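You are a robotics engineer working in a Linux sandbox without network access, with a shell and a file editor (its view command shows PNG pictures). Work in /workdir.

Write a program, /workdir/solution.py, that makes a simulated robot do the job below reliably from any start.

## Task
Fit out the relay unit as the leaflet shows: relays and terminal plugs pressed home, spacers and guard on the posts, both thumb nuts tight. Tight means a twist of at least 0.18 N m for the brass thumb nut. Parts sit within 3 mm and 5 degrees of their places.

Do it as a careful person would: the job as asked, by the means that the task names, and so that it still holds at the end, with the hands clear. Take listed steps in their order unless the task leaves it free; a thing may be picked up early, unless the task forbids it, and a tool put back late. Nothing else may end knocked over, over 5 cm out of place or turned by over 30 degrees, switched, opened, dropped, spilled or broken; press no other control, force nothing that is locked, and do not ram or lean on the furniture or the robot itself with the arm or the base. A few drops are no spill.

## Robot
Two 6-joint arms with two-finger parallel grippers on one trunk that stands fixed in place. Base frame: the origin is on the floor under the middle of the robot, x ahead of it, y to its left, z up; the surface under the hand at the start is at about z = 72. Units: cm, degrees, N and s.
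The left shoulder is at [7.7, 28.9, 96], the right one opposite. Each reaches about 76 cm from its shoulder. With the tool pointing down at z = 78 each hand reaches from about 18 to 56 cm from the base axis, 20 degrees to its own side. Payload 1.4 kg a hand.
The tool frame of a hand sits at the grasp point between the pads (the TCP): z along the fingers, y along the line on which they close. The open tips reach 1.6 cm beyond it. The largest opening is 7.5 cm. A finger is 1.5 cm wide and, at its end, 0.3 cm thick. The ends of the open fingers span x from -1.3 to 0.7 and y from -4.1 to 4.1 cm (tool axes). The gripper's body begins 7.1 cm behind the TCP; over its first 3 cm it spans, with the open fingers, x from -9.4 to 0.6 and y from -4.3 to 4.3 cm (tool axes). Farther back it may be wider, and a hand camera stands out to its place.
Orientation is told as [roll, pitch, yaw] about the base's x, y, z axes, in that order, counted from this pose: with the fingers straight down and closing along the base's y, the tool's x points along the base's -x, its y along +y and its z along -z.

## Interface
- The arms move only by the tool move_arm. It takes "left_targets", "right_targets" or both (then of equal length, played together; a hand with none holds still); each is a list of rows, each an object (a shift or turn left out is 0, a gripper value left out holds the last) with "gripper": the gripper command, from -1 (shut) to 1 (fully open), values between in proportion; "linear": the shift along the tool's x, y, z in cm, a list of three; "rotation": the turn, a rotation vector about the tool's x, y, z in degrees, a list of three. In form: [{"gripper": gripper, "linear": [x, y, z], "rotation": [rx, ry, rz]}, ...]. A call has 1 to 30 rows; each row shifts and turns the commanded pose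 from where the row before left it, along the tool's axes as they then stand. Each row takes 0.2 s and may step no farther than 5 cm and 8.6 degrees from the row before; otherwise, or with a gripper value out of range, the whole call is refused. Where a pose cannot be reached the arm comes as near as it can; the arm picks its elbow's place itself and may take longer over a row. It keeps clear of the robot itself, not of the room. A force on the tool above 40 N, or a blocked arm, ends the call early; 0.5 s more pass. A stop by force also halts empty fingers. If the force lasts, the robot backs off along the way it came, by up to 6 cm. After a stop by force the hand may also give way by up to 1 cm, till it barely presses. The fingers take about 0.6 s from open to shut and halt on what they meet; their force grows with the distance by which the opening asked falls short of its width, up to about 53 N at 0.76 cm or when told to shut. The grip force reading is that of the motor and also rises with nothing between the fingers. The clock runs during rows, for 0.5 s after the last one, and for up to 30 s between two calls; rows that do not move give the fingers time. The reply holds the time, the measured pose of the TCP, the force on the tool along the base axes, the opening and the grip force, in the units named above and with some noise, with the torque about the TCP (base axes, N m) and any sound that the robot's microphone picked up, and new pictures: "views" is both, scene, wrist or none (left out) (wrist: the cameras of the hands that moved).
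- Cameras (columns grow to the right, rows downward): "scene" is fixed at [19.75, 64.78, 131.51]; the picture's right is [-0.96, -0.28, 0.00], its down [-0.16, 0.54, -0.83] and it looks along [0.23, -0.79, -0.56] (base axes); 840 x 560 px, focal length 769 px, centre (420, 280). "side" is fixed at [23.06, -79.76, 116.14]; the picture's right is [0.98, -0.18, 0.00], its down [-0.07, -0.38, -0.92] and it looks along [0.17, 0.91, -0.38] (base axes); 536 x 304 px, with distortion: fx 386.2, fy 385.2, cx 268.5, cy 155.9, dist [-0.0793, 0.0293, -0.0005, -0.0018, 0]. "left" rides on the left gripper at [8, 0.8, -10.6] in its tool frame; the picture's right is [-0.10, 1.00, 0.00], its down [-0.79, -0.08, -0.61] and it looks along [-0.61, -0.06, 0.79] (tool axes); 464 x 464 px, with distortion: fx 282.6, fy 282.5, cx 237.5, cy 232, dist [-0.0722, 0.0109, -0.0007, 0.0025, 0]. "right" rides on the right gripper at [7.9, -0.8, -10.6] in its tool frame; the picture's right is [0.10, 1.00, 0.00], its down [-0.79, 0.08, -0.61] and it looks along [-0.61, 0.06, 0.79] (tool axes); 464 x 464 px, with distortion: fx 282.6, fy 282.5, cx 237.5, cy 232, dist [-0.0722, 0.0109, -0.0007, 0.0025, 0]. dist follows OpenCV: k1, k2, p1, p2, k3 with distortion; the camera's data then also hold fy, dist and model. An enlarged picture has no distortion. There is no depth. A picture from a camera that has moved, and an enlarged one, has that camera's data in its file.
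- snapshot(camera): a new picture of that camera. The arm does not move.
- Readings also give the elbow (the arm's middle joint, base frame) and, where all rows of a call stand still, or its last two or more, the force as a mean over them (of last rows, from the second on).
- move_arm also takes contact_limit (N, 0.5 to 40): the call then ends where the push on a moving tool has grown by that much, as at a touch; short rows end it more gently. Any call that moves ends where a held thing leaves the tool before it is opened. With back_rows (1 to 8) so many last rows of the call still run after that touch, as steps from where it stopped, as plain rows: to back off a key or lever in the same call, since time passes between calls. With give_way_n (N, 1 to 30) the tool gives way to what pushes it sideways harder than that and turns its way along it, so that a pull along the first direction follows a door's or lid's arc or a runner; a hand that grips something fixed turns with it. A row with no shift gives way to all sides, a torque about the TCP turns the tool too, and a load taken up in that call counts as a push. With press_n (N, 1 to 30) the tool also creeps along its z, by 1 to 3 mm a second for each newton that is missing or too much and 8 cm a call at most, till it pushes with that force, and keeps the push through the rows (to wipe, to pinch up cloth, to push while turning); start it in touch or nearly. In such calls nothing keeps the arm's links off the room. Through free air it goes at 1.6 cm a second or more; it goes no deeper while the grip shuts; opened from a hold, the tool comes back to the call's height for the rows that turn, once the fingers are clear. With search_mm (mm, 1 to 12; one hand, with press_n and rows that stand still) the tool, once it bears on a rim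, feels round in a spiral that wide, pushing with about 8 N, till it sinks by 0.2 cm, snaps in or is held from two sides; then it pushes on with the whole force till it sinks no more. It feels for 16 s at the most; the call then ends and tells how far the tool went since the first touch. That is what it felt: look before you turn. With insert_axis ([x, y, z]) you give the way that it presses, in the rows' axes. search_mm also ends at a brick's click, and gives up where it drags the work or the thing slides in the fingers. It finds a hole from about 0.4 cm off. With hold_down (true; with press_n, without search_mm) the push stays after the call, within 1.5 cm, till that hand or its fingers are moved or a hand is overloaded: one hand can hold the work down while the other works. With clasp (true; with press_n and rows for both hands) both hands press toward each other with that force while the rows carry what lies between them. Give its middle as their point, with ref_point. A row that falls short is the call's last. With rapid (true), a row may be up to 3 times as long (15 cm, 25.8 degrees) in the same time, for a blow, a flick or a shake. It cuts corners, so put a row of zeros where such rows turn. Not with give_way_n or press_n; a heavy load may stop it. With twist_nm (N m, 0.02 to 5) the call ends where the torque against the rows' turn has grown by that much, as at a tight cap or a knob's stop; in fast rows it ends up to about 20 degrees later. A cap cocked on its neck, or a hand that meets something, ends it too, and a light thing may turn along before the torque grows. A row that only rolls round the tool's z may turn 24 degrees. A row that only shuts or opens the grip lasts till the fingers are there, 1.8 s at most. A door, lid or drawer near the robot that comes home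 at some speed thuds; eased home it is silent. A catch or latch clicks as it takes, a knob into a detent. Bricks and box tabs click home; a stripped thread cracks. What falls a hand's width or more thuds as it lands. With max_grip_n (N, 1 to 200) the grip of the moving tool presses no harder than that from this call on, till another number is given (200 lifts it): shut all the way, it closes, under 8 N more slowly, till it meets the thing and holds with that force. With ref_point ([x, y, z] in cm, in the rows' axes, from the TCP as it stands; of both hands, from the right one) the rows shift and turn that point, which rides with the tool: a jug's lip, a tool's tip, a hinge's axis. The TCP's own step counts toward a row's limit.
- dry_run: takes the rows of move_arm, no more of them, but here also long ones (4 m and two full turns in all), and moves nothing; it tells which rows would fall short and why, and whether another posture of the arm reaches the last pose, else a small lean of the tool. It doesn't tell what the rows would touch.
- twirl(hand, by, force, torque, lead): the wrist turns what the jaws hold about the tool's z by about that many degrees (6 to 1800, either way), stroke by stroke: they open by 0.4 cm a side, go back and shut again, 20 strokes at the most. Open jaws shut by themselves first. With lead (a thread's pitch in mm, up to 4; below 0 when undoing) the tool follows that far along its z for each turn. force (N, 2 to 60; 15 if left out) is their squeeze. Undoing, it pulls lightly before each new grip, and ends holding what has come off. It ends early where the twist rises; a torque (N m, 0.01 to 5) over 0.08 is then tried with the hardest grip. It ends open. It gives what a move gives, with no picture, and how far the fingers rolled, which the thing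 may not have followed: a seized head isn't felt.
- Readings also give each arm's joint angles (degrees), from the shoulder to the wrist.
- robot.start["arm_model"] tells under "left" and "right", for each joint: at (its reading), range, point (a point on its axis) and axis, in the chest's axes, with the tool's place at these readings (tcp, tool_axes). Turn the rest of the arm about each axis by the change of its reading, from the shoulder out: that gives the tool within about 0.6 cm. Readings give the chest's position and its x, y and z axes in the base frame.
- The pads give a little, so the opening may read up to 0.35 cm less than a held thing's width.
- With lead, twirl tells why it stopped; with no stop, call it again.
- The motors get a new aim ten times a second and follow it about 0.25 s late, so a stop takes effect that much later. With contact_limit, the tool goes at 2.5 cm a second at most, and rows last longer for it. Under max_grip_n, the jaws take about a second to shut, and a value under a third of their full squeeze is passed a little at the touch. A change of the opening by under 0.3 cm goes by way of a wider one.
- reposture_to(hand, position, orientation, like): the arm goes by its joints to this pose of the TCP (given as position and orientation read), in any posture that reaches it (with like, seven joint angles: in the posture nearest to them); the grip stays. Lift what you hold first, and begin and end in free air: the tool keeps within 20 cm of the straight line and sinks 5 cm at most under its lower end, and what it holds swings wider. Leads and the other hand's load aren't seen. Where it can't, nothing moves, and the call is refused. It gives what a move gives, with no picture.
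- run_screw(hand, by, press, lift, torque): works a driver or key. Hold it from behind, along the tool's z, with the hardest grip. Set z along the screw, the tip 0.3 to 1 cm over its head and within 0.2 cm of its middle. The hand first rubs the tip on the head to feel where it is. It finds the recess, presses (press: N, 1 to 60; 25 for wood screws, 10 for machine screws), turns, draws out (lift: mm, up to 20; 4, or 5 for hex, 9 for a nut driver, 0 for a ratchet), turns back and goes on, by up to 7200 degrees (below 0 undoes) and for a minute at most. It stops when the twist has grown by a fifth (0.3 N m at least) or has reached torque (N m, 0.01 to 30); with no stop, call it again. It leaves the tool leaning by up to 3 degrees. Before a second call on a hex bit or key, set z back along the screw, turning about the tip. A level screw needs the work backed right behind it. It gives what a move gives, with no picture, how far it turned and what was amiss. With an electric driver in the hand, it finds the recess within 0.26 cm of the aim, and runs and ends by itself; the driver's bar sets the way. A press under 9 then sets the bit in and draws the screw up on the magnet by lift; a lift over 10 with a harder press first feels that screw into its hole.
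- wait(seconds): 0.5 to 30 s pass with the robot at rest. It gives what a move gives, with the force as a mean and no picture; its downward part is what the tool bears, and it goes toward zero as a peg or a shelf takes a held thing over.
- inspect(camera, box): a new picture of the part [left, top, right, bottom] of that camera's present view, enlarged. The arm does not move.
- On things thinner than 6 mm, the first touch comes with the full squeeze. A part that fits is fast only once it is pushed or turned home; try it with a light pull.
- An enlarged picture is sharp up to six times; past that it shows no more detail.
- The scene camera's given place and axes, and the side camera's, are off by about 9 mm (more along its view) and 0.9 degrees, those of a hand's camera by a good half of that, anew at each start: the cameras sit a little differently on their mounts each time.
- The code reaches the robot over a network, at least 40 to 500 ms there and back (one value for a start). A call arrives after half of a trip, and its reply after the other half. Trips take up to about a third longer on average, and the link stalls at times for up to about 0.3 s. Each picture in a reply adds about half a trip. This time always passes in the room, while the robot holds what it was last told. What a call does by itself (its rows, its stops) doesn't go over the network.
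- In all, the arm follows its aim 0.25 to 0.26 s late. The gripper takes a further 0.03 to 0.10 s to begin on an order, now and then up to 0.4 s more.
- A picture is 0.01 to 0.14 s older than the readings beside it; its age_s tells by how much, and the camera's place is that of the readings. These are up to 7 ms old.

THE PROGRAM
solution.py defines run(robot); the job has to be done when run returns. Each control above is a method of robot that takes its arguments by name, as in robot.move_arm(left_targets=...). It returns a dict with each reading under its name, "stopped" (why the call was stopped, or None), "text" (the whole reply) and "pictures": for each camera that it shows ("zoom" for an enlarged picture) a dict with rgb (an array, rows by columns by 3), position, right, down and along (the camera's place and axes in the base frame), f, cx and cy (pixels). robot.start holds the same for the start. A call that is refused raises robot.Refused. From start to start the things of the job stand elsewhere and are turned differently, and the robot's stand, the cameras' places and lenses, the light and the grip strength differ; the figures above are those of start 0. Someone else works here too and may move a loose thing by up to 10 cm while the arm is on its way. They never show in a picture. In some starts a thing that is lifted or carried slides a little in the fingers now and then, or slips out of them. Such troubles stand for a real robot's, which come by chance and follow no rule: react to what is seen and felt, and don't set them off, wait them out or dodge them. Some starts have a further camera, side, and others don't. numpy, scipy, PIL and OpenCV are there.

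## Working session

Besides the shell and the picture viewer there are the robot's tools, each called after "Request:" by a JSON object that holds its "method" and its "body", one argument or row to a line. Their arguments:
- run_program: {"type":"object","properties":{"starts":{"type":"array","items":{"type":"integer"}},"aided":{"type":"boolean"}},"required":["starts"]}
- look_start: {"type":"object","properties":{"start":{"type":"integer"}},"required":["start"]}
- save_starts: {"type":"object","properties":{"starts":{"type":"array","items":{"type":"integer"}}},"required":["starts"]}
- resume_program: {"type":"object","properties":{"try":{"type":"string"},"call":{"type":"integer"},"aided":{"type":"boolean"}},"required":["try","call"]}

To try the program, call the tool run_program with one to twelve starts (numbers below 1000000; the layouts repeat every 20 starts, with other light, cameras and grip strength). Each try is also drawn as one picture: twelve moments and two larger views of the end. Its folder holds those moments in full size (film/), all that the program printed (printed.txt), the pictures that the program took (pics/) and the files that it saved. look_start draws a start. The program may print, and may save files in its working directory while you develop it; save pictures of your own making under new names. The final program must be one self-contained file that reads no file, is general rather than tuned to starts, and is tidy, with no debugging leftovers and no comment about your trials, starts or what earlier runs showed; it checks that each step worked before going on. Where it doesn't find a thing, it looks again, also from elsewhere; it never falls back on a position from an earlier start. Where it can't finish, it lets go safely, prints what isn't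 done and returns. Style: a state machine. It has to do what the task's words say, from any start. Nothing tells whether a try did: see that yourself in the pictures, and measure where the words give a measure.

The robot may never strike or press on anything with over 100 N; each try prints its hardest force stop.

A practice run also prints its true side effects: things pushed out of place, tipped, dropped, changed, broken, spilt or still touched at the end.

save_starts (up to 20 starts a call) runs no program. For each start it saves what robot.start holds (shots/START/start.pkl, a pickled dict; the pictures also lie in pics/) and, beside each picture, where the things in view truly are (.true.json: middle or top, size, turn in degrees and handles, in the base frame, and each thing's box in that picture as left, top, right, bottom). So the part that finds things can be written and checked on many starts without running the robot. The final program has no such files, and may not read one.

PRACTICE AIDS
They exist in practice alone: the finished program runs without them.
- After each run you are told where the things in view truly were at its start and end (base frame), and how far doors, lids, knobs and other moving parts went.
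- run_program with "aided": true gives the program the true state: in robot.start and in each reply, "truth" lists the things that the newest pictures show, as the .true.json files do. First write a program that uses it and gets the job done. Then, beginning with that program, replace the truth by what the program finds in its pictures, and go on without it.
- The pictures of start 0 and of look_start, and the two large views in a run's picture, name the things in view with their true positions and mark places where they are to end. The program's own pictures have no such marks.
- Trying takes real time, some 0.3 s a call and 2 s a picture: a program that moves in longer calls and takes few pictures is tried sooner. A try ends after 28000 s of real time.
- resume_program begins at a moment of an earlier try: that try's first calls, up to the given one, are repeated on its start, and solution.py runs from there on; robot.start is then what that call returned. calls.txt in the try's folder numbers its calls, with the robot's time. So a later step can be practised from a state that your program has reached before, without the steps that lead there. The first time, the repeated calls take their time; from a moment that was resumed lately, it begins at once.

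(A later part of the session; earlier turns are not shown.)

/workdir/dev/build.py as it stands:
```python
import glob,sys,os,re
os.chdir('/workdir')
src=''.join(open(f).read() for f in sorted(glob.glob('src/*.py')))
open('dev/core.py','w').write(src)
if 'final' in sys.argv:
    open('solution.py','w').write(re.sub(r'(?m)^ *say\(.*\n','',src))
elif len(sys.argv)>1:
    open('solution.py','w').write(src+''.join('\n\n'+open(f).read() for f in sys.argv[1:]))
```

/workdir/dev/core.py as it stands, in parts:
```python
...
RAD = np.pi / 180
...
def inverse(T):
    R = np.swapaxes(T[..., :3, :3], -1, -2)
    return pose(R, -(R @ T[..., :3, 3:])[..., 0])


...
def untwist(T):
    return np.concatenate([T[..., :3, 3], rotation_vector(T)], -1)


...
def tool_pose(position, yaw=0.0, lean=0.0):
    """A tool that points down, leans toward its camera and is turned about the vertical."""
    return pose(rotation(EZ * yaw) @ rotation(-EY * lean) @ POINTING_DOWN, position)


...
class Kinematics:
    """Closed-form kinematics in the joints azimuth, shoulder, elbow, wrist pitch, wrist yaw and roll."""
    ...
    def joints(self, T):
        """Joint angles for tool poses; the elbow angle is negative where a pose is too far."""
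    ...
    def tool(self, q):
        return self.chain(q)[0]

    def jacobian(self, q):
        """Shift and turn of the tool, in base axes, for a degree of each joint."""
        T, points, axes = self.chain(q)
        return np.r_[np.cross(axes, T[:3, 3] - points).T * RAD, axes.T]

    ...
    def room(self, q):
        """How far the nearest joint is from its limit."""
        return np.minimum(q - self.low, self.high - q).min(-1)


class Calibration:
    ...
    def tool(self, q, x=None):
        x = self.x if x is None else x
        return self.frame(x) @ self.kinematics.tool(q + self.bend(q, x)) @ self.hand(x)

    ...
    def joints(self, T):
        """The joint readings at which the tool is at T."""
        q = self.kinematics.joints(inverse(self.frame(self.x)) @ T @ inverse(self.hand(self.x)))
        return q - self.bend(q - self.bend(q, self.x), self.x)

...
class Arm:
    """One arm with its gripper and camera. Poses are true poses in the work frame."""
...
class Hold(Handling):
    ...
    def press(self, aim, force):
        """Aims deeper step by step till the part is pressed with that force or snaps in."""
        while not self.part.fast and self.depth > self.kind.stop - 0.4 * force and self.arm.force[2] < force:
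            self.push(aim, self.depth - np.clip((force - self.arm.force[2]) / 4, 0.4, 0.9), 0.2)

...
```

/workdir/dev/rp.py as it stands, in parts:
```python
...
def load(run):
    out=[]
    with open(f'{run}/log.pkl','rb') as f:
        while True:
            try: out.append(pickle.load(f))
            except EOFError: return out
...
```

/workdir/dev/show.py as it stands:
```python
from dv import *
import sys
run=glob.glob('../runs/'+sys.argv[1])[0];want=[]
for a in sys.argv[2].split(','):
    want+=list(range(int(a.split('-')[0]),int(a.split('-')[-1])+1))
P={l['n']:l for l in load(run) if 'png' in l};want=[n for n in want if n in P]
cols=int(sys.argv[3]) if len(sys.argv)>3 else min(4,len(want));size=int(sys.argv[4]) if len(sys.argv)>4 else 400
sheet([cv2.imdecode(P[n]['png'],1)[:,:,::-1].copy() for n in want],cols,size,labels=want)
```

View /workdir/view/a.png

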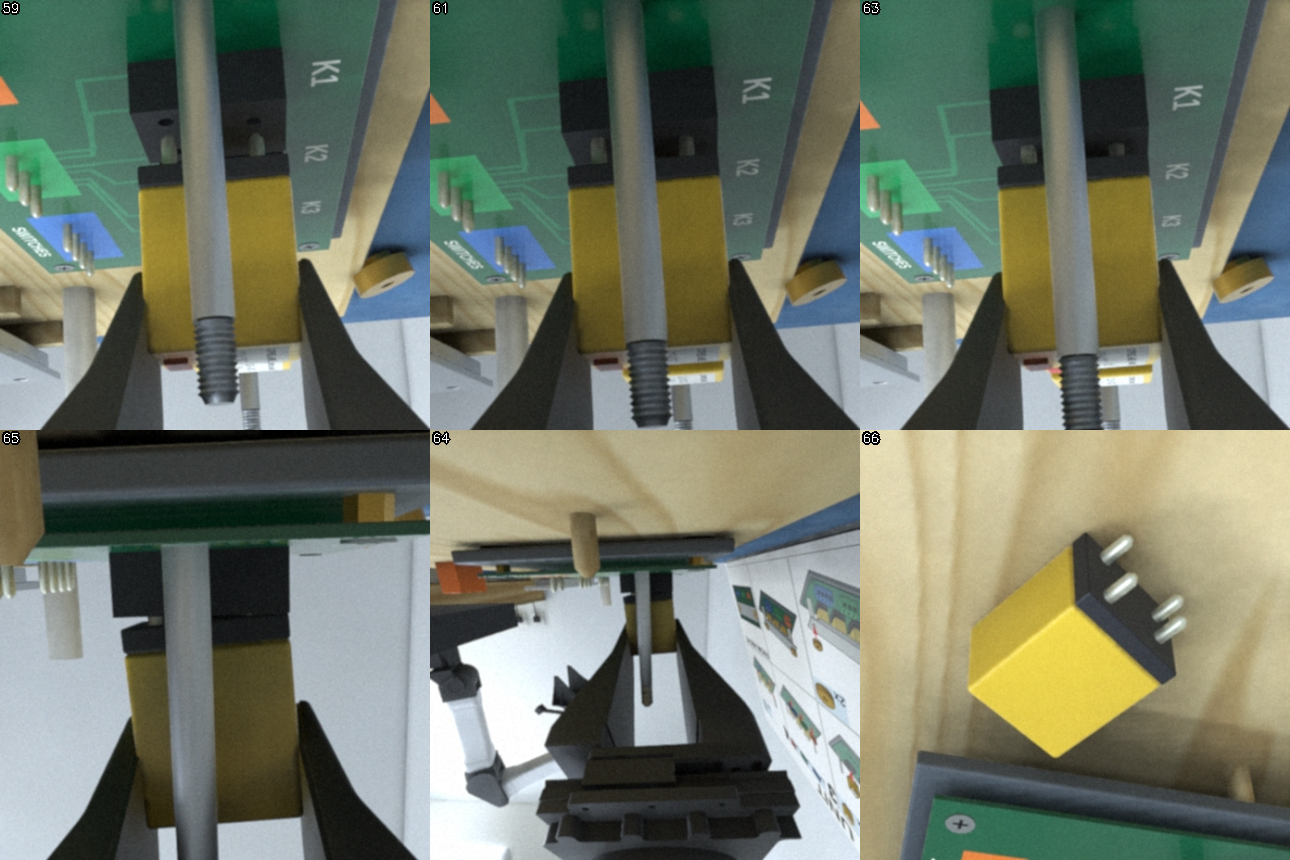

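```bash
cd /workdir/runs; f(){ grep -v -E '^(pic|checkpoint|mount|spots|  unit|  push)' 019_start$1/out.txt | sed -e 's/| wide.*sup/| w/' ; }; echo ==124; f 124 | awk '/EXAMINE spacer/{p=1} p' | cut -c1-170 | head -44;  echo ==126; f 126 | awk '/EXAMINE spacer/{p=1} p' | grep -v -E 'in hand|measured|^## (ROUTE|CHOOSE)' | cut -c1-170 | head -60
```

```text
==124
## EXAMINE spacer clock 595
examine spacer [129, 130] [-9.78 0.64 3.42 54.33 171.58 0.02] sup 0.91 match 0.87 lead 1.81
## PICK spacer clock 605
  plan left width 1.4 total 1.2 tool [-6.12 -19.39 -34.78] at [-9.78 0.65 0.97]
  pick fit [-0.06 -0.03 -0.05 0.09 -0.04 -1.42] sup 0.91 match 0.90 pic 131
  at grasp [-0.01 -0.06 0.02 0.23 -0.11 -0.12]
  closed 1.25 1.424
  in hand [-0.11 -0.00 -0.08 0.09 -0.19 -0.15] sup 0.90 match 0.58 | w 0.90 match 0.58 pic 132
## ROUTE spacer clock 635
  route True [1.80 6.80 0.00 0.00 0.00 0.00] tool [-15.40 -15.58 -89.17]
## INSERT spacer clock 635
  in hand [-0.10 -0.00 -0.09 0.08 -0.17 -0.10] sup 0.91 match 0.60 | w 0.91 match 0.60 pic 134
  measured [-0.31 -0.54 9.15 0.15 0.34 0.18]
  in hand [-0.10 -0.00 -0.08 0.07 -0.16 -0.13] sup 0.94 match 0.58 | w 0.94 match 0.58 pic 136
  measured [-0.15 -0.13 7.38 0.02 0.19 0.23]
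 peck [0.00 0.00]
  in hand [-0.10 -0.00 -0.09 0.07 -0.17 -0.11] sup 0.92 match 0.58 | w 0.92 match 0.58 pic 138
  measured [0.04 -0.04 7.25 -0.01 -0.11 -0.26]
SETBACK Setback('the spacer has slid too far in the fingers')
## RECOVER spacer clock 648
## CHOOSE spacer clock 672
## EXAMINE spacer clock 672
examine spacer [139, 140] [11.42 20.71 2.50 -19.49 -178.81 0.31] sup 1.00 match 0.93 lead 1.96
## PICK spacer clock 680
  plan left width 1.4 total 1.5 tool [2.91 -19.67 17.41] at [11.41 20.70 0.05]
  pick fit [0.16 0.10 0.07 0.03 0.04 -1.91] sup 0.99 match 0.93 pic 141
  at grasp [-0.02 -0.07 -0.02 0.10 -0.10 0.07]
  closed 1.31 1.424
  in hand [-0.04 -0.01 -0.07 -0.06 0.21 -0.11] sup 0.92 match 0.70 | w 0.92 match 0.70 pic 142
## ROUTE spacer clock 702
  route True [1.80 6.80 0.00 0.00 0.00 0.00] tool [-15.81 -15.76 -89.11]
## INSERT spacer clock 702
  in hand [-0.03 -0.01 -0.07 -0.01 0.20 -0.08] sup 0.92 match 0.64 | w 0.92 match 0.64 pic 144
  measured [-0.25 -0.43 8.97 -0.04 0.45 0.50]
  in hand [-0.03 -0.01 -0.07 -0.03 0.20 -0.09] sup 0.92 match 0.66 | w 0.92 match 0.66 pic 146
  measured [-0.07 -0.32 7.85 -0.15 -0.08 -0.14]
 peck [0.00 0.00]
  in hand [-0.03 -0.01 -0.07 -0.02 0.18 -0.06] sup 0.88 match 0.60 | w 0.88 match 0.60 pic 148
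  measured [0.08 0.10 7.26 0.09 -0.38 -0.17]
SETBACK Setback('the spacer has slid too far in the fingers')
## RECOVER spacer clock 717
## CHOOSE spacer clock 739
## EXAMINE spacer clock 739
examine spacer [149, 150] [-11.96 -0.11 3.48 169.59 -59.65 0.13] sup 0.85 match 0.84 lead 1.73
==126
## EXAMINE spacer clock 664
examine spacer [156, 157] [-8.15 10.36 3.39 146.49 -104.33 0.50] sup 0.91 match 0.82 lead 1.75
## PICK spacer clock 680
  plan right width 1.4 total 2.5 tool [8.20 -18.78 48.63] at [-8.14 10.35 0.94]
  pick fit [-0.29 -0.20 -0.10 -0.37 -0.47 -0.74] sup 0.81 match 0.75 pic 158
  at grasp [-0.07 0.02 -0.07 -0.01 -0.01 -0.24]
  closed 1.32 1.424
  route True [1.80 -6.80 0.00 0.00 0.00 0.00] tool [2.79 -20.17 14.86]
## INSERT spacer clock 705
SETBACK Setback('the spacer is not seen as it should sit in the fingers')
## RECOVER spacer clock 709
## EXAMINE spacer clock 727
examine spacer [162, 163] [1.86 15.03 3.46 161.50 -79.17 0.43] sup 0.91 match 0.83 lead 1.75
## PICK spacer clock 742
  plan left width 1.4 total 3.4 tool [-13.81 -28.16 -50.97] at [1.87 15.02 1.01]
  pick fit [-0.08 0.15 -0.01 -0.10 -0.14 0.93] sup 0.87 match 0.80 pic 164
  at grasp [-0.11 0.04 -0.12 -0.19 -0.19 0.16]
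  closed 1.29 1.424
  route True [1.80 6.80 0.00 0.00 0.00 0.00] tool [-19.64 -25.97 -73.20]
## INSERT spacer clock 759
 peck [0.00 0.00]
  seated [-0.01 -0.14 -0.11 -0.48 -0.03 0.26] sup 0.93 match 0.89 pic 177
## EXAMINE spacer clock 786
examine spacer [178, 179] [-1.32 -17.00 3.51 176.20 -36.08 -0.09] sup 0.86 match 0.82 lead 1.70
## PICK spacer clock 801
  plan right width 1.4 total 2.5 tool [-9.43 -18.52 -52.56] at [-1.33 -17.01 1.06]
  pick fit [0.20 0.26 0.03 -0.31 -0.08 -0.40] sup 0.80 match 0.88 pic 180
  at grasp [0.02 -0.03 0.02 0.14 -0.01 -0.22]
  closed 1.25 1.424
  route True [1.80 -6.80 0.00 0.00 0.00 0.00] tool [2.47 -20.12 14.88]
## INSERT spacer clock 816
SETBACK Setback('the spacer is not seen as it should sit in the fingers')
## RECOVER spacer clock 819
## EXAMINE spacer clock 837
examine spacer [184, 185] [-1.19 -16.88 3.46 179.70 8.62 -0.20] sup 0.89 match 0.82 lead 1.74
## PICK spacer clock 844
  plan right width 1.4 total 2.9 tool [6.13 -19.20 35.13] at [-1.19 -16.88 1.01]
  pick fit [-0.01 0.01 -0.01 0.12 0.05 -0.55] sup 0.69 match 0.84 pic 186
  at grasp [0.03 -0.00 -0.04 -0.10 0.22 -0.10]
  closed 1.32 1.424
  route False [-1.17 -16.86 3.84 -179.65 -9.43 0.04] tool [6.82 -19.39 35.44]
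## PUT_DOWN spacer clock 859
## EXAMINE spacer clock 872
examine spacer [188, 189] [-1.02 -16.85 3.50 178.39 -23.22 -0.11] sup 0.86 match 0.81 lead 1.70
## PICK spacer clock 877
  plan right width 1.4 total 2.9 tool [2.56 -19.78 15.02] at [-1.03 -16.86 1.05]
  pick fit [0.06 0.06 -0.05 0.04 -0.03 2.37] sup 0.80 match 0.85 pic 190
  at grasp [0.21 -0.03 0.08 0.01 0.41 0.03]
  closed 1.25 1.424
  route False [-1.17 -16.86 3.85 177.39 -27.58 -0.46] tool [1.94 -19.79 12.20]
## PUT_DOWN spacer clock 892
## EXAMINE spacer clock 905
examine spacer [192, 193] [-1.18 -17.00 3.45 -99.15 -150.11 0.19] sup 0.88 match 0.82 lead 1.73
## PICK spacer clock 911
  plan right width 1.4 total 2.9 tool [4.02 -19.57 22.87] at [-1.19 -17.00 1.00]
  pick fit [0.10 -0.01 -0.02 0.08 -0.07 1.37] sup 0.78 match 0.82 pic 194
  at grasp [-0.04 -0.06 -0.03 0.10 -0.24 0.14]
  closed 1.27 1.424
  route False [-1.17 -16.86 3.85 -101.05 -148.46 0.65] tool [3.64 -19.06 21.29]
## PUT_DOWN spacer clock 926
```

```bash
cd /workdir/runs; f(){ grep -v -E '^(pic|checkpoint|mount|spots|  unit)' 019_start$1/out.txt | sed -e 's/| wide.*sup/| w/' ; }; f 126 | grep -B2 "SETBACK.*spacer" | cut -c1-150; echo ==134; f 134 | awk '/EXAMINE spacer/{p=1} p' | grep -v -E 'in hand|measured|^## (ROUTE|CHOOSE|PICK|EXAM|PUT)|pick fit|closed' | cut -c1-150 | head -36; cd ../dev; python3 show.py 019_start126 159,160,161,181,182,183 3 400
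```

```text
## INSERT spacer clock 705
  in hand [-0.08 0.03 -0.09 0.13 0.46 0.01] sup 0.91 match -0.00 | w 0.91 match -0.00 pic 161
SETBACK Setback('the spacer is not seen as it should sit in the fingers')
--
## INSERT spacer clock 816
  in hand [0.00 0.03 -0.03 -0.13 0.37 0.05] sup 0.91 match 0.06 | w 0.91 match 0.06 pic 183
SETBACK Setback('the spacer is not seen as it should sit in the fingers')
==134
examine spacer [252, 253] [-1.46 15.34 3.51 149.47 -100.20 -0.18] sup 0.87 match 0.89 lead 1.77
  plan right width 1.4 total 2.0 tool [5.89 -29.50 21.80] at [-1.47 15.34 1.06]
  at grasp [-0.01 -0.06 -0.11 -0.05 -0.26 -0.21]
  route True [1.80 -6.80 0.00 0.00 0.00 0.00] tool [23.96 -24.14 87.64]
## INSERT spacer clock 1151
 peck [0.00 0.00]
SETBACK Setback('the spacer has slid too far in the fingers')
## RECOVER spacer clock 1162
examine spacer [262, 263] [-10.11 15.46 3.51 161.26 -79.88 0.05] sup 0.87 match 0.89 lead 1.77
  plan right width 1.4 total 1.6 tool [6.46 -19.28 36.92] at [-10.11 15.46 1.06]
  at grasp [0.27 -0.07 0.13 0.05 0.14 0.04]
  route True [1.80 -6.80 0.00 0.00 0.00 0.00] tool [15.46 -15.87 88.98]
## INSERT spacer clock 1222
 peck [0.00 0.00]
SETBACK Setback('the spacer has slid too far in the fingers')
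## RECOVER spacer clock 1234
examine spacer [272, 273] [-15.54 4.76 -1.58 10.82 38.59 -1.24] sup 0.25 match 0.71 lead 0.18
examine spacer [272, 273, 274] [-15.35 4.53 -1.54 -2.47 43.22 -7.49] sup 0.21 match 0.69 lead 0.52
## SURVEY spacer clock 1261
  find unit (array([0.07, -0.01, 0.06, -0.03, -0.04, 0.09]), np.float64(0.8136817970864718))
leads spacer 0.17 [2.10 1.40 5.00] 0.12 [2.30 0.10 6.70] 0.05 [2.80 -3.50 6.40]
examine spacer [285, 286] [-12.01 6.27 -0.42 108.52 41.28 -110.60] sup 0.84 match 0.91 lead 0.26
## MAKE_ROOM spacer clock 1311
examine spacer [287, 288] [-11.90 6.25 -0.54 107.24 32.98 -107.11] sup 0.88 match 0.86 lead 1.66
## MAKE_ROOM spacer clock 1323
## MAKE_ROOM spacer clock 1323
examine spacer [289, 290] [-11.91 6.33 -0.48 107.11 36.79 -110.03] sup 0.79 match 0.86 lead 1.61
## MAKE_ROOM spacer clock 1339
  plan left width 1.4 total 4.8 tool [12.65 3.98 -144.61] at [-14.02 4.87 -0.35]
  at grasp [0.18 -0.01 -0.89 -0.07 0.49 -0.03]
SETBACK Setback('the fingers did not get round the spacer')
## RECOVER spacer clock 1359
examine spacer [292, 293] [-15.90 3.49 -0.49 -27.55 87.35 26.78] sup 0.90 match 0.88 lead 1.81
## MAKE_ROOM spacer clock 1370
## MAKE_ROOM spacer clock 1370
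examine spacer [294, 295] [-15.89 3.54 -0.54 -30.35 86.07 24.01] sup 0.93 match 0.89 lead 1.75
```

View /workdir/view/a.png

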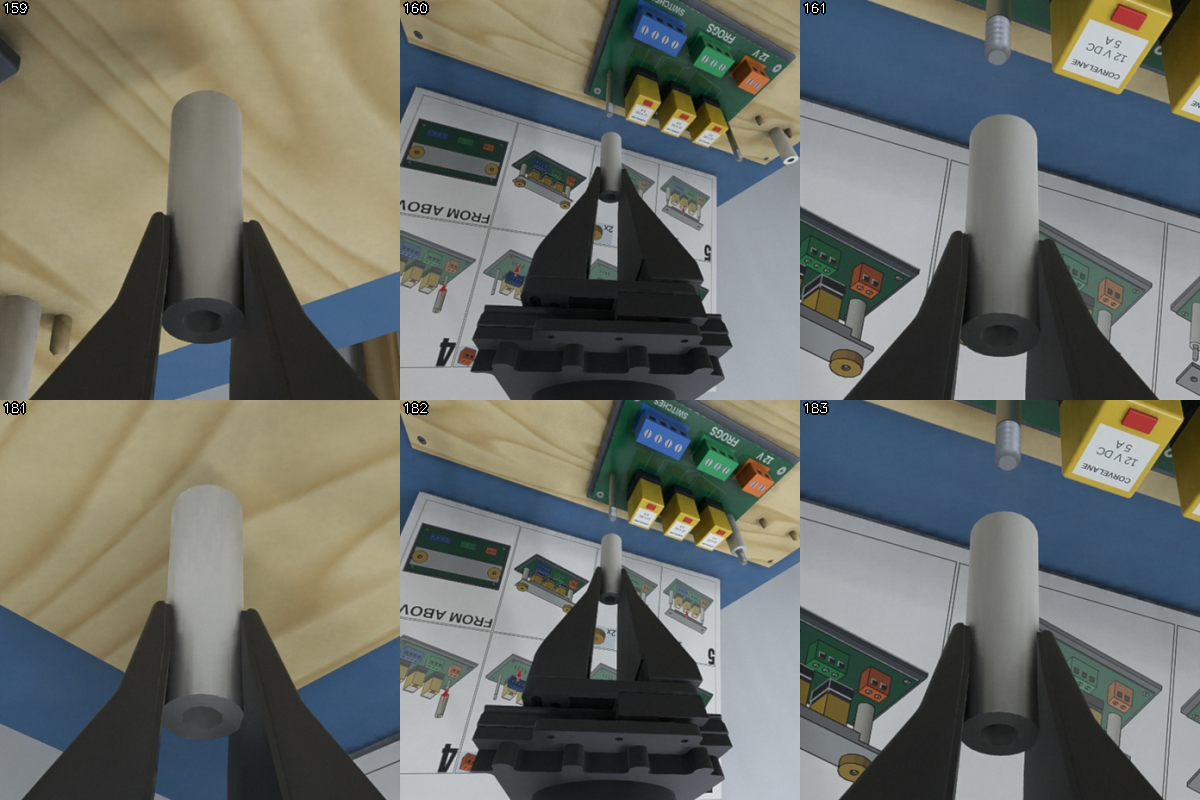

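```bash
cd /workdir/dev; cat pk.py | head -20; python3 pk.py '019_*' 'relay|plug' 2>&1 | cut -c1-230 | head -90
```

```text
import sys,re,glob
for run in sorted(glob.glob('/workdir/runs/'+sys.argv[1])):
    kind=None;line=''
    for l in open(run+'/out.txt'):
        l=l.rstrip()
        if l.startswith('## '):
            if line: print(line);line=''
            kind=l.split(' clock')[0][3:]
            on=kind.startswith('INSERT') and re.search(sys.argv[2],kind)
            if on: print(run[-10:],kind)
        elif kind and on:
            if l.startswith(' peck'):
                if line: print(line)
                line=' '+l[6:];first=True
            elif l.startswith('  push'):
                m=re.match(r'  push (\S+) .*F \[(\S+) (\S+) (\S+)\]',l);line+=f' >{float(m[1]):.1f} F{float(m[4]):.0f}'+('!' if 'heard' in l else '')
            elif l.startswith('  measured') and line:
                v=l.split('[')[1].rstrip(']').split();line+=' ('+' '.join(v[:3])+(' t%.1f'%((float(v[3])**2+float(v[4])**2)**.5))+')'
            elif l.startswith('SETB'): line+=' '+l[17:]
9_start121 INSERT relay
 [0.00 0.00] (-0.06 0.02 1.13 t0.1) >-0.1 F2 (-0.05 -0.00 0.67 t0.1) >-1.0 F6 >-1.6 F7 >-1.9 F9 (-0.04 -0.00 0.45 t0.4) >-2.9 F12 >-3.8 F12! (-0.17 -0.03 0.13 t0.2)
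9_start121 INSERT relay
 [0.00 0.00] (0.00 -0.08 1.21 t0.2) >-0.1 F3 (0.01 0.07 0.63 t0.3) >-1.0 F6 >-1.5 F8 >-1.9 F8 >-2.3 F9 (0.01 0.08 0.40 t0.9) >-3.2 F12! (0.01 0.08 0.06 t0.9)
9_start121 INSERT relay
 [0.00 0.00] (-0.03 0.11 1.06 t0.1) >-0.1 F3 (0.00 -0.02 0.59 t0.5) >-1.0 F5 >-1.8 F9 (0.00 -0.01 0.46 t0.6) >-2.6 F9 >-3.5 F11! (-0.00 -0.03 0.02 t1.1)
9_start121 INSERT orange plug
 [0.00 0.00] (-0.04 0.01 1.15 t0.4) >-0.0 F3 (0.05 0.02 0.60 t0.9) >-0.9 F6 >-1.6 F8 >-2.0 F11 (0.12 0.01 0.30 t0.2) >-2.9 F12! (0.10 0.00 -0.07 t0.1)
9_start121 INSERT green plug
 [0.00 0.00] (-0.07 -0.01 1.23 t0.6) >-0.0 F3 (0.01 -0.02 0.61 t0.6) >-0.9 F4 >-1.8 F7 >-2.2 F9 (0.01 -0.01 0.43 t0.4) >-3.1 F10 >-4.0 F12! (0.01 -0.01 -0.02 t0.5)
9_start121 INSERT blue plug
 [0.00 0.00] (-0.09 -0.06 1.42 t0.3) >-0.0 F3 (0.05 -0.01 0.59 t0.5) >-0.9 F5 >-1.7 F8 >-2.1 F8 (0.08 -0.01 0.39 t0.4) >-3.0 F11 >-3.9 F13! (-0.02 0.01 0.01 t0.3)
9_start122 INSERT relay
 [0.00 0.00] (0.05 -0.03 1.34 t0.1) >-0.1 F3 (-0.05 -0.01 0.62 t0.2) >-1.0 F7 >-1.4 F7 >-1.8 F7 >-2.2 F10 (-0.05 -0.01 0.41 t0.4) >-3.1 F10! (-0.04 -0.01 0.08 t1.0)
9_start122 INSERT relay
 [0.00 0.00] (-0.16 -0.02 1.15 t0.4) >-0.1 F4 (0.16 -0.12 0.79 t0.6) >-1.0 F6 >-1.6 F8 >-2.0 F10 (0.19 -0.14 0.79 t0.7)
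 [-0.03 0.00] (0.01 0.08 0.79 t0.3) >-0.1 F2 (0.01 0.07 0.73 t0.3) >-1.0 F4 >-1.9 F6 >-2.3 F8 >-2.7 F9 (0.00 0.07 0.43 t0.4) >-3.6 F11! (0.01 0.07 0.11 t0.7)
9_start122 INSERT relay
 [0.00 0.00] (-0.04 -0.06 1.13 t0.2) >-0.1 F3 (-0.03 -0.00 0.62 t0.4) >-1.0 F6 >-1.6 F8 >-1.9 F10 (-0.02 0.00 0.43 t0.3) >-2.9 F12 >-3.8 F14! (-0.02 0.01 0.06 t0.3)
9_start122 INSERT orange plug
 [0.00 0.00] (-0.02 -0.13 1.21 t0.9) >-0.0 F3 (0.11 0.04 0.53 t0.3) >-0.9 F6 >-1.4 F9 (0.17 0.04 0.31 t0.7) >-2.2 F11 >-3.1 F14! (0.13 0.03 -0.10 t0.7)
9_start122 INSERT green plug
 [0.00 0.00] (0.11 0.11 1.20 t0.5) >-0.0 F4 (-0.01 -0.06 0.63 t1.0) >-0.9 F7 >-1.3 F8 >-1.7 F9 (0.00 -0.08 0.39 t0.3) >-2.6 F12 >-3.5 F14! (-0.01 0.02 -0.00 t0.5)
9_start122 INSERT blue plug
 [0.00 0.00] (0.02 -0.04 1.20 t0.0) >-0.0 F2 (0.03 0.02 0.57 t0.1) >-0.9 F8 (0.03 0.03 0.47 t0.1) >-1.8 F10 >-2.7 F13! (0.03 0.01 -0.02 t0.7)
9_start123 INSERT relay
 [0.00 0.00] (-0.06 -0.00 0.85 t0.3) >-0.1 F3 (-0.05 -0.00 0.66 t0.2) >-1.0 F7 >-1.4 F9 (-0.06 0.00 0.47 t0.4) >-2.3 F12 >-3.2 F15! (-0.14 -0.01 0.10 t0.3)
9_start123 INSERT relay
 [0.00 0.00] (-0.07 0.03 1.20 t0.2) >-0.1 F5 (0.00 0.12 0.71 t0.4) >-0.8 F7 >-1.2 F8 (0.00 0.12 0.56 t0.4) >-2.1 F11 >-3.0 F14! (0.00 0.12 0.13 t0.6)
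9_start124 INSERT relay
 [0.00 0.00] (0.03 0.02 1.26 t0.0) >-0.1 F4 (0.00 0.07 0.63 t0.1) >-1.0 F7 >-1.4 F8 (0.00 0.07 0.48 t0.1) >-2.3 F10 >-3.2 F12! (-0.00 0.05 0.07 t0.4)
9_start124 INSERT relay
 [0.00 0.00] (0.05 -0.10 1.11 t0.3) >-0.1 F2 (0.01 0.08 0.72 t1.1) >-1.0 F6 >-1.5 F8 >-1.9 F8 (0.01 0.09 0.50 t0.2) >-2.8 F11 >-3.7 F12! (0.01 0.10 0.07 t0.5)
9_start124 INSERT relay
 [0.00 0.00] (0.03 -0.03 1.25 t0.3) >-0.1 F4 (-0.07 -0.01 0.62 t0.3) >-1.0 F8 (-0.07 -0.01 0.48 t0.3) >-1.9 F12 >-2.8 F15! (-0.06 -0.01 0.05 t0.7)
9_start124 INSERT orange plug
 [0.00 0.00] (-0.00 0.06 1.19 t0.4) >-0.0 F3 (0.12 0.01 0.49 t0.8) >-0.9 F8 >-1.3 F8 >-1.7 F10 (0.17 0.01 0.27 t0.6) >-2.6 F14! (0.13 -0.01 -0.09 t0.1)
9_start124 INSERT green plug
 [0.00 0.00] (-0.15 -0.08 1.10 t0.5) >-0.0 F4 (-0.00 -0.02 0.60 t0.5) >-0.9 F5 >-1.8 F9 (-0.00 -0.03 0.42 t0.3) >-2.6 F12 >-3.5 F15! (-0.00 -0.03 -0.06 t0.3)
9_start124 INSERT blue plug
 [0.00 0.00] (-0.14 -0.06 1.27 t0.5) >-0.0 F3 (-0.01 0.12 0.55 t0.5) >-0.9 F5 >-1.7 F6 >-2.2 F9 (0.04 0.11 0.35 t0.7) >-3.1 F14 >-4.0 F15! (0.02 0.11 -0.05 t0.7)
9_start126 INSERT relay
 [0.00 0.00] (-0.06 -0.04 1.07 t0.1) >-0.1 F2 (-0.03 0.00 0.67 t0.2) >-1.0 F5 >-1.8 F8 >-2.2 F9 (-0.03 0.01 0.43 t0.3) >-3.1 F12 >-4.0 F14! (-0.12 0.00 0.07 t0.6)
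9_start126 INSERT relay
 [0.00 0.00] (0.11 -0.08 1.10 t0.2) >-0.1 F2 (-0.05 -0.01 0.70 t0.4) >-1.0 F6 >-1.4 F8 (-0.05 -0.01 0.56 t0.2) >-2.4 F10 >-3.2 F13! (-0.04 0.00 0.07 t0.9)
9_start126 INSERT relay
 [0.00 0.00] (0.02 -0.03 1.18 t0.1) >-0.1 F1 (-0.04 0.00 0.64 t0.1) >-1.0 F6 >-1.6 F7 >-2.0 F8 (-0.03 0.02 0.46 t0.2) >-2.9 F10 >-3.8 F13! (-0.01 0.02 0.03 t0.4)
9_start126 INSERT orange plug
 [0.00 0.00] (-0.09 -0.05 1.05 t0.4) >-0.0 F1 (0.07 -0.18 0.71 t1.0) >-0.9 F4 >-1.8 F8 (0.37 -0.40 0.70 t0.8)
 [0.00 0.03] (-0.06 -0.06 1.15 t0.4) >-0.0 F3 (0.11 -0.01 0.54 t0.7) >-0.9 F5 >-1.8 F8 >-2.2 F9 (0.17 -0.01 0.30 t0.1) >-3.1 F11 >-4.0 F13! (0.15 -0.01 -0.11 t0.3)
9_start126 INSERT green plug
 [0.00 0.00] (0.03 -0.03 1.34 t0.4) >-0.0 F3 (-0.01 0.02 0.69 t0.1) >-0.9 F8 >-1.3 F7 >-1.7 F9 (-0.01 0.02 0.45 t0.1) >-2.6 F12 >-3.5 F13! (-0.01 0.02 0.01 t0.1)
9_start126 INSERT blue plug
 [0.00 0.00] (-0.02 -0.06 1.11 t0.5) >-0.0 F4 (0.07 0.03 0.70 t0.6) >-0.9 F6 >-1.5 F8 >-1.9 F9 (0.08 0.03 0.37 t0.6) >-2.8 F12 >-3.7 F16! (-0.09 0.00 0.04 t1.5)
9_start128 INSERT relay
 [0.00 0.00] (-0.07 -0.00 0.79 t0.3) >-0.1 F3 (-0.07 -0.01 0.63 t0.2) >-1.0 F6 >-1.5 F6 >-1.9 F8 >-2.3 F8 (-0.07 0.00 0.46 t0.2) >-3.2 F12 >-4.1 F13! (-0.04 0.00 0.06 t0.7)
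9_start128 INSERT relay
 [0.00 0.00] (0.06 -0.06 1.22 t0.1) >-0.1 F3 (-0.06 -0.01 0.66 t0.8) >-1.0 F6 >-1.4 F8 (-0.07 -0.00 0.49 t0.3) >-2.4 F11 >-3.2 F11! (-0.06 0.00 0.07 t0.7)
9_start128 INSERT relay
 [0.00 0.00] (0.03 -0.01 0.97 t0.6) >-0.1 F3 (0.02 0.08 0.63 t0.3) >-1.0 F5 >-1.7 F6 >-2.1 F8 (0.01 -0.02 0.16 t14.4) >-3.0 F8 >-4.0 F12 >-4.8 F13 >-5.8 F15 >-6.7 F17 >-7.5 F19 >-7.9 F18 >-8.5 F18 the relay is not seen as it shoul
9_start131 INSERT relay
 [0.00 0.00] (0.04 0.02 1.27 t0.3) >-0.1 F3 (0.00 0.10 0.70 t0.5) >-1.0 F7 >-1.4 F8 (0.00 0.10 0.53 t0.4) >-2.3 F10 >-3.2 F13! (0.00 0.11 0.10 t0.4)
9_start131 INSERT relay
 [0.00 0.00] (-0.02 -0.09 1.11 t0.2) >-0.1 F3 (-0.09 -0.02 0.79 t0.7) >-1.0 F7 >-1.4 F9 (-0.05 -0.05 0.78 t0.7)
 [0.06 0.00] (0.15 -0.01 1.06 t0.5) >-0.1 F5 (0.13 -0.15 0.76 t0.8) >-0.8 F7 >-1.2 F8 >-1.6 F10 (0.22 -0.22 0.76 t0.3)
 [0.03 0.06] (-0.01 -0.06 1.00 t0.3) >-0.1 F2 (0.01 0.11 0.68 t0.6) >-1.0 F7 >-1.4 F9 (0.00 0.10 0.46 t0.1) >-2.3 F11 >-3.2 F13! (0.01 0.10 0.09 t0.4)
9_start131 INSERT relay
 [0.00 0.00] (0.11 0.15 1.10 t0.3) >-0.1 F5 (0.48 -0.31 0.75 t1.4)
 [0.00 0.00] (-0.08 0.10 1.05 t0.1) >-0.1 F4 (0.38 -0.26 0.74 t0.8)
 [0.00 0.00] (-0.08 -0.20 1.16 t0.2) >-0.1 F5 (-0.03 -0.01 0.59 t0.5) >-0.8 F9 (-0.02 -0.01 0.43 t0.4) >-1.7 F13 >-2.6 F17! (-0.13 0.01 0.05 t0.7)
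9_start131 INSERT orange plug
 [0.00 0.00] (0.15 0.04 1.46 t0.3) >-0.0 F2 (0.05 0.17 0.59 t0.9) >-0.9 F4 >-1.8 F9 (0.02 0.17 0.29 t0.2) >-2.7 F9 >-3.6 F11! (0.00 0.15 -0.11 t0.3)
9_start134 INSERT relay
 [0.00 0.00] (0.09 0.05 1.18 t0.2) >-0.1 F3 (-0.06 -0.00 0.65 t0.1) >-1.0 F5 >-1.8 F8 (-0.04 0.02 0.47 t0.4) >-2.7 F10 >-3.6 F12! (-0.24 -0.02 0.16 t0.7)
9_start134 INSERT relay
 [0.00 0.00] (-0.06 0.00 0.78 t0.2) >-0.1 F3 (-0.05 -0.00 0.65 t0.6) >-1.0 F5 >-1.7 F6 >-2.1 F8 >-2.5 F8 (-0.06 -0.01 0.46 t0.8) >-3.4 F11! (-0.05 -0.01 0.09 t1.7)
9_start134 INSERT relay
 [0.00 0.00] (-0.21 0.22 0.89 t1.1) >-0.1 F3 (-0.01 0.14 0.71 t0.6) >-1.0 F5 >-1.7 F6 >-2.3 F8 >-2.7 F9 (-0.01 0.15 0.50 t0.7) >-3.6 F11 >-4.5 F13! (-0.00 0.15 0.14 t0.4)
9_start134 INSERT orange plug
 [0.00 0.00] (-0.00 0.22 1.02 t0.3) >-0.0 F2 (0.24 -0.09 0.73 t0.8) >-0.9 F3 >-1.8 F6 >-2.4 F5 >-3.2 F8 (0.91 -0.71 -0.03 t2.1) >-4.1 F11 >-5.0 F15 >-5.9 F16 >-6.8 F18 >-7.2 F20 (1.13 -0.87 -0.01 t2.7)
9_start134 INSERT orange plug
 [0.00 0.00] (0.05 0.19 1.22 t0.2) >-0.0 F3 (0.09 0.01 0.60 t0.6) (0.09 0.01 0.60 t0.7) (0.11 0.01 0.72 t0.7)
9_start134 INSERT orange plug
 [0.00 0.00] (0.10 -0.14 1.21 t0.4) >-0.0 F3 (0.10 0.04 0.58 t0.2) (0.09 0.04 0.58 t0.1) (0.11 0.06 0.85 t0.2)
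9_start134 INSERT orange plug
 [0.00 0.00] (0.00 0.01 1.18 t0.2) >-0.0 F2 (0.06 -0.04 0.71 t0.0) (0.07 -0.04 0.71 t0.1)
9_start134 INSERT orange plug
 [0.00 0.00] (0.14 0.04 1.43 t0.5) >-0.0 F3 (0.01 -0.07 0.69 t0.7) >-0.9 F7 >-1.3 F8 >-1.7 F9 (0.15 0.00 0.70 t1.1)
 [0.00 0.06] (0.15 0.20 1.24 t0.4) >-0.0 F2 (-0.06 0.12 0.62 t0.3) >-0.9 F5 >-1.7 F8 (0.02 0.16 0.37 t0.7) >-2.6 F9 >-3.5 F12 >-4.4 F15! (0.01 0.11 -0.08 t0.8)
9_start134 INSERT green plug
```

```bash
cd /workdir/dev; cat > k1.py <<'E'
from rp import *
for run in sorted(glob.glob('../runs/019*'))[:6]:
    L=load(run);S=[l for l in L if l['kind']=='start'][0]['start'];K={s:Kinematics(S,s) for s in('left','right')}
    for side in K:
        D=[];T=[]
        for l in L:
            if l['kind']=='move' and l['ok'] and l['side']==side and len(l['rows'])>1:
                k=K[side];J=k.jacobian(l['q'])
                tau=J[:3].T@np.array(l['F'])/RAD/100+J[3:].T@np.array(l['M'])
                D.append(l['q']-l['goal']-l['lead']);T.append(tau)
        D,T=np.array(D),np.array(T)
        if len(D)<60: continue
        c=(D*T).sum(0)/(T*T).sum(0)
        print(run[-3:],side,len(D),'deg/Nm',np.array2string(c,precision=3,formatter={'float':lambda x:f'{x:.3f}'}),'res',(D-c*T).std(0),'taumax',abs(T).max(0))
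E
python3 k1.py
```

```text
121 left 235 deg/Nm [0.174 0.585 0.097 0.107 0.147 0.859] res [0.14 0.63 0.62 1.10 0.27 0.38] taumax [0.92 8.17 4.21 3.51 0.53 0.85]
121 right 159 deg/Nm [0.078 0.393 0.034 0.084 0.337 0.922] res [0.15 0.49 0.58 0.93 0.25 0.56] taumax [0.81 8.38 4.24 3.37 0.30 0.63]
122 left 120 deg/Nm [0.043 0.601 0.116 0.244 0.160 0.307] res [0.14 0.53 0.50 1.18 0.25 0.25] taumax [0.91 5.81 4.19 3.26 0.26 0.51]
122 right 239 deg/Nm [0.176 0.435 0.136 0.053 0.065 0.851] res [0.18 0.58 0.54 0.96 0.26 0.52] taumax [0.96 5.43 3.95 3.55 0.36 0.73]
124 left 195 deg/Nm [0.080 0.653 0.159 0.343 0.133 0.315] res [0.13 0.42 0.41 1.02 0.21 0.22] taumax [0.82 5.78 3.43 3.10 0.31 0.48]
126 left 136 deg/Nm [0.055 0.488 0.088 0.073 -0.333 0.313] res [0.13 0.54 0.59 0.98 0.27 0.27] taumax [1.77 8.22 4.42 3.42 0.46 0.52]
126 right 314 deg/Nm [0.060 0.642 0.075 0.322 0.014 0.260] res [0.12 0.49 0.44 1.00 0.19 0.20] taumax [1.02 6.04 3.37 2.84 0.36 0.34]
128 left 70 deg/Nm [0.416 0.715 0.179 0.697 4.351 1.958] res [0.33 0.71 0.65 1.75 0.88 0.58] taumax [2.78 7.94 3.42 3.19 1.99 0.63]
```

```bash
cd /workdir/dev; cat > k2.py <<'E'
from rp import *
for run,t0,t1 in (('019_start128',255,283),('019_start121',100,135)):
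    L=load('../runs/'+run);S=[l for l in L if l['kind']=='start'][0]['start'];K={s:Kinematics(S,s) for s in('left','right')}
    for l in L:
        if l['kind']=='move' and t0<l['clock']<t1:
            k=K[l['side']];J=k.jacobian(l['q'])
            tau=J[:3].T@np.array(l['F'])/RAD/100+J[3:].T@np.array(l['M'])
            print('%.0f'%l['clock'],len(l['rows']),'dq',l['q']-l['goal']-l['lead'],'tau',tau,'F',np.array(l['F']),'M',np.array(l['M']),l['heard'][:20])
E
python3 k2.py | cut -c1-200 | head -50
```

```text
256 7 dq [0.11 1.86 -0.40 1.78 -0.35 -0.33] tau [0.71 2.88 -1.65 -0.33 -0.09 0.10] F [1.10 1.00 5.20] M [0.11 -0.03 -0.07] 
258 6 dq [0.29 2.52 -0.30 2.20 -0.97 -0.37] tau [0.58 2.73 -0.92 0.51 -0.21 -0.08] F [-2.30 2.50 6.20] M [0.12 0.02 -0.08] 
260 5 dq [0.34 2.84 -0.62 2.85 -1.10 -0.38] tau [0.67 3.62 -1.35 0.52 -0.32 -0.08] F [-2.40 2.80 8.00] M [0.14 0.04 -0.11] 
264 9 dq [0.62 2.53 -0.71 3.31 -2.51 -0.71] tau [0.88 3.17 -0.99 0.48 -0.54 -0.22] F [-2.80 3.20 7.50] M [0.21 0.08 -0.03] 
266 7 dq [0.86 3.50 -1.22 4.48 -3.51 -0.74] tau [0.78 4.84 -1.34 0.83 -1.10 -0.25] F [-5.90 4.60 11.60] M [0.18 -0.04 -0.07] 
268 7 dq [1.15 4.08 -1.27 4.88 -4.93 -1.32] tau [1.82 5.61 -1.79 0.72 -1.09 -0.26] F [-5.20 6.30 13.00] M [0.19 -0.02 -0.05] 
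270 7 dq [1.36 4.69 -1.39 5.39 -6.22 -1.69] tau [1.71 5.75 -1.11 1.40 -1.47 -0.40] F [-9.30 8.20 14.70] M [0.15 -0.05 -0.10] 
272 7 dq [1.57 5.27 -1.53 5.90 -7.59 -1.82] tau [2.04 6.68 -1.57 1.37 -1.63 -0.47] F [-9.30 8.80 16.60] M [0.24 -0.02 -0.07] 
275 7 dq [1.65 5.49 -2.00 6.34 -9.12 -2.42] tau [2.78 7.94 -2.49 1.11 -1.82 -0.57] F [-7.30 9.30 18.70] M [0.25 0.15 -0.06] 
276 5 dq [1.73 5.61 -2.27 6.57 -9.81 -2.83] tau [2.41 7.45 -2.26 1.11 -1.90 -0.55] F [-7.40 8.70 17.70] M [0.15 0.15 -0.10] 
278 5 dq [1.60 5.77 -2.18 6.26 -10.66 -3.05] tau [1.68 7.41 -2.09 1.20 -1.99 -0.63] F [-8.80 7.50 17.90] M [0.24 0.06 0.15] 
282 12 dq [-0.00 -0.31 -0.12 -0.14 -0.72 0.05] tau [-0.75 -1.27 0.98 0.32 0.02 -0.02] F [-2.50 -0.50 -1.90] M [-0.10 -0.13 0.14] 
101 7 dq [0.01 4.37 -0.86 4.28 -0.05 0.08] tau [0.18 4.89 -0.98 1.58 0.04 -0.02] F [-7.00 -4.00 12.50] M [-0.02 0.09 -0.14] heard: snap
103 6 dq [-0.05 0.11 0.21 0.06 0.05 0.01] tau [0.26 -0.25 -0.77 -0.93 0.08 0.14] F [3.60 3.10 -1.80] M [-0.09 0.12 -0.04] 
104 1 dq [0.07 -0.32 -0.05 -0.12 0.03 -0.10] tau [0.24 -0.53 0.17 -0.09 0.07 0.12] F [0.20 0.90 -1.20] M [-0.03 0.02 -0.10] 
105 1 dq [0.06 -0.30 0.22 -0.36 0.00 -0.01] tau [-0.24 -0.28 -0.43 -0.62 -0.07 0.05] F [2.60 1.20 -1.50] M [0.00 0.01 0.00] 
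107 5 dq [-0.04 -0.64 -0.04 -0.16 -0.00 -0.08] tau [-0.21 -0.03 -0.63 -0.74 -0.06 0.06] F [2.80 1.40 -1.10] M [0.02 -0.02 0.00] 
108 3 dq [0.05 -0.43 0.34 -0.40 0.10 -0.10] tau [0.73 -0.39 0.27 0.08 0.21 0.05] F [-1.00 1.00 -0.70] M [-0.02 -0.02 -0.01] 
112 9 dq [0.13 0.51 -0.22 0.03 -0.32 -0.05] tau [-0.45 -0.01 -0.35 -0.43 -0.13 0.02] F [2.10 0.50 -0.50] M [0.00 0.03 -0.07] 
113 5 dq [-0.14 -0.21 -0.10 0.02 0.11 -0.08] tau [-0.25 1.11 -2.52 -2.46 -0.03 -0.09] F [9.20 5.10 -0.80] M [0.05 -0.01 0.09] 
122 29 dq [0.26 -0.08 -0.13 -0.33 -0.12 0.46] tau [-0.00 0.19 -0.84 -0.59 -0.09 -0.11] F [2.10 -1.50 1.20] M [0.00 -0.02 0.04] 
129 30 dq [0.03 0.30 -0.43 0.80 -0.56 -0.10] tau [0.53 -0.15 1.40 1.74 0.15 0.27] F [-6.30 4.60 2.40] M [0.01 0.11 -0.08] 
130 1 dq [0.13 0.59 1.02 -0.74 -0.20 -0.11] tau [0.14 0.17 0.08 0.19 0.03 0.03] F [-0.90 0.80 0.60] M [-0.04 -0.03 -0.02] 
132 5 dq [0.23 0.31 0.14 -0.07 -0.49 -0.01] tau [-0.23 0.13 -0.39 -0.39 -0.09 -0.07] F [1.50 -1.30 -0.40] M [0.00 0.04 0.02] 
134 8 dq [0.04 0.39 0.23 -0.38 0.05 -0.08] tau [0.14 -0.75 1.83 1.79 0.07 0.16] F [-7.20 4.20 1.80] M [-0.04 0.00 0.00] 
```

```bash
cd /workdir/dev; cat > k1.py <<'E'
from rp import *
ALL=[]
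for run in sorted(glob.glob('../runs/019*')):
    L=load(run);S=[l for l in L if l['kind']=='start'][0]['start'];K={s:Kinematics(S,s) for s in('left','right')}
    D=[];T=[]
    for l in L:
        if l['kind']=='move' and l['ok'] and len(l['rows'])>1:
            k=K[l['side']];J=k.jacobian(l['q']);d=l['q']-l['goal']-l['lead']
            if abs(d).max()>1.5:
                D.append(d);T.append(J[:3].T@np.array(l['F'])/RAD/100+J[3:].T@np.array(l['M']));ALL.append((l['side'],l['q'],d,J,np.r_[l['F'],l['M']],T[-1]))
    D,T=np.array(D),np.array(T)
    k=(D*T).sum(0)/(D*D).sum(0)
    print(run[-3:],len(D),'deg/Nm',1/k,'res',(T-k*D).std(0),'dmax',abs(D).max(0))
pickle.dump(ALL,open('/tmp/press.pkl','wb'))
D=np.array([a[2] for a in ALL]);T=np.array([a[5] for a in ALL]);k=(D*T).sum(0)/(D*D).sum(0);print(1/k,k/RAD)
print(np.linalg.lstsq(D,T,rcond=None)[0].T/RAD)
E
python3 k1.py
```

```text
121 46 deg/Nm [0.76 0.77 1.17 10.62 4.28 5.97] res [0.33 1.10 1.18 0.85 0.12 0.12] dmax [0.38 5.12 4.20 6.77 0.89 3.13]
122 43 deg/Nm [2.25 0.74 0.86 6.95 5.50 7.76] res [0.27 0.94 1.28 0.93 0.11 0.12] dmax [0.43 4.21 2.07 5.45 0.56 2.96]
123 9 deg/Nm [1.47 0.79 0.71 4.91 3.32 14.15] res [0.34 0.37 0.46 0.22 0.09 0.04] dmax [0.33 4.40 1.19 4.68 0.60 0.38]
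124 25 deg/Nm [-26.45 0.77 0.74 5.19 4.09 4.08] res [0.32 0.74 0.91 0.73 0.10 0.10] dmax [0.28 4.82 1.49 4.75 0.60 0.53]
126 36 deg/Nm [2.77 0.76 1.16 4.91 4.21 6.36] res [0.29 0.92 1.26 1.00 0.10 0.10] dmax [0.30 4.78 2.54 5.31 0.79 0.84]
128 32 deg/Nm [0.73 0.79 0.94 5.46 4.94 5.02] res [0.62 1.14 1.05 0.83 0.23 0.17] dmax [1.73 5.77 2.27 6.57 10.66 3.05]
131 24 deg/Nm [0.82 0.79 1.16 7.59 9.62 5.55] res [0.29 1.11 0.99 0.53 0.09 0.09] dmax [0.35 4.01 2.27 5.54 0.60 0.48]
134 56 deg/Nm [0.59 0.79 1.27 8.59 7.33 4.68] res [0.37 1.22 1.39 1.13 0.12 0.15] dmax [0.86 6.68 3.04 8.86 2.17 1.20]
135 7 deg/Nm [-1.37 0.82 0.80 4.86 -1.43 2.73] res [0.27 0.35 0.25 0.12 0.10 0.07] dmax [0.09 4.09 1.39 4.94 0.28 0.19]
138 9 deg/Nm [-1.75 0.72 1.06 5.58 2.78 3.92] res [0.20 0.67 0.92 0.34 0.06 0.07] dmax [0.11 4.28 1.77 4.52 0.23 0.49]
[0.75 0.77 1.08 6.57 5.03 6.02] [76.77 74.01 53.22 8.72 11.38 9.51]
[[58.40 6.75 -7.23 -6.95 -3.29 -1.22]
 [-1.39 50.98 -28.32 12.70 -0.81 -0.96]
 [25.92 -23.96 37.52 9.36 1.71 4.90]
 [28.34 3.48 21.55 13.10 4.09 3.55]
 [-1.63 1.60 -2.35 -2.30 10.98 0.04]
 [-3.97 1.74 -2.23 -2.34 0.32 8.25]]
```

```bash
cd /workdir; cat > dev/exp7.py <<'E'
def run(robot):
    arm=Arm(robot,'right');k=arm.kinematics;rng=np.random.default_rng(0);out=[]
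    T0=k.tool(arm.q)
    def rows(poses):
        r=[];A=T0
        for B in poses:
            m=untwist(inverse(A)@B);r.append({'linear':m[:3].tolist(),'rotation':m[3:].tolist()});A=B
        return r
    while len(out)<400:
        y,z,yaw,lean=rng.uniform(-38,15),rng.uniform(73,92),rng.uniform(-150,170),rng.uniform(-35,50)
        xs=np.arange(38,13,-1.0)
        P=np.array([tool_pose((x,y,z),yaw,lean) for x in xs]);q=k.joints(P);ok=k.room(q)>3
        n=len(ok) if ok.all() else ok.argmin()
        if n<12: continue
        P=P[:n];way=k.tool(np.linspace(arm.q,q[0],6)[1:-1])
        try: r=robot.dry_run(right_targets=rows(list(way)+list(P)))
        except robot.Refused as e: print('refused',e);r={'text':'refused'}
        out.append((P,r['text']))
        if len(out)<5: print(y,z,yaw,lean,n,list(r),r['text'])
    pickle.dump((robot.start['arm_model'],robot.start['chest position'],out),open('dry.pkl','wb'))
E
python3 dev/build.py dev/hook.py dev/exp7.py
```

```text
(no output)
```

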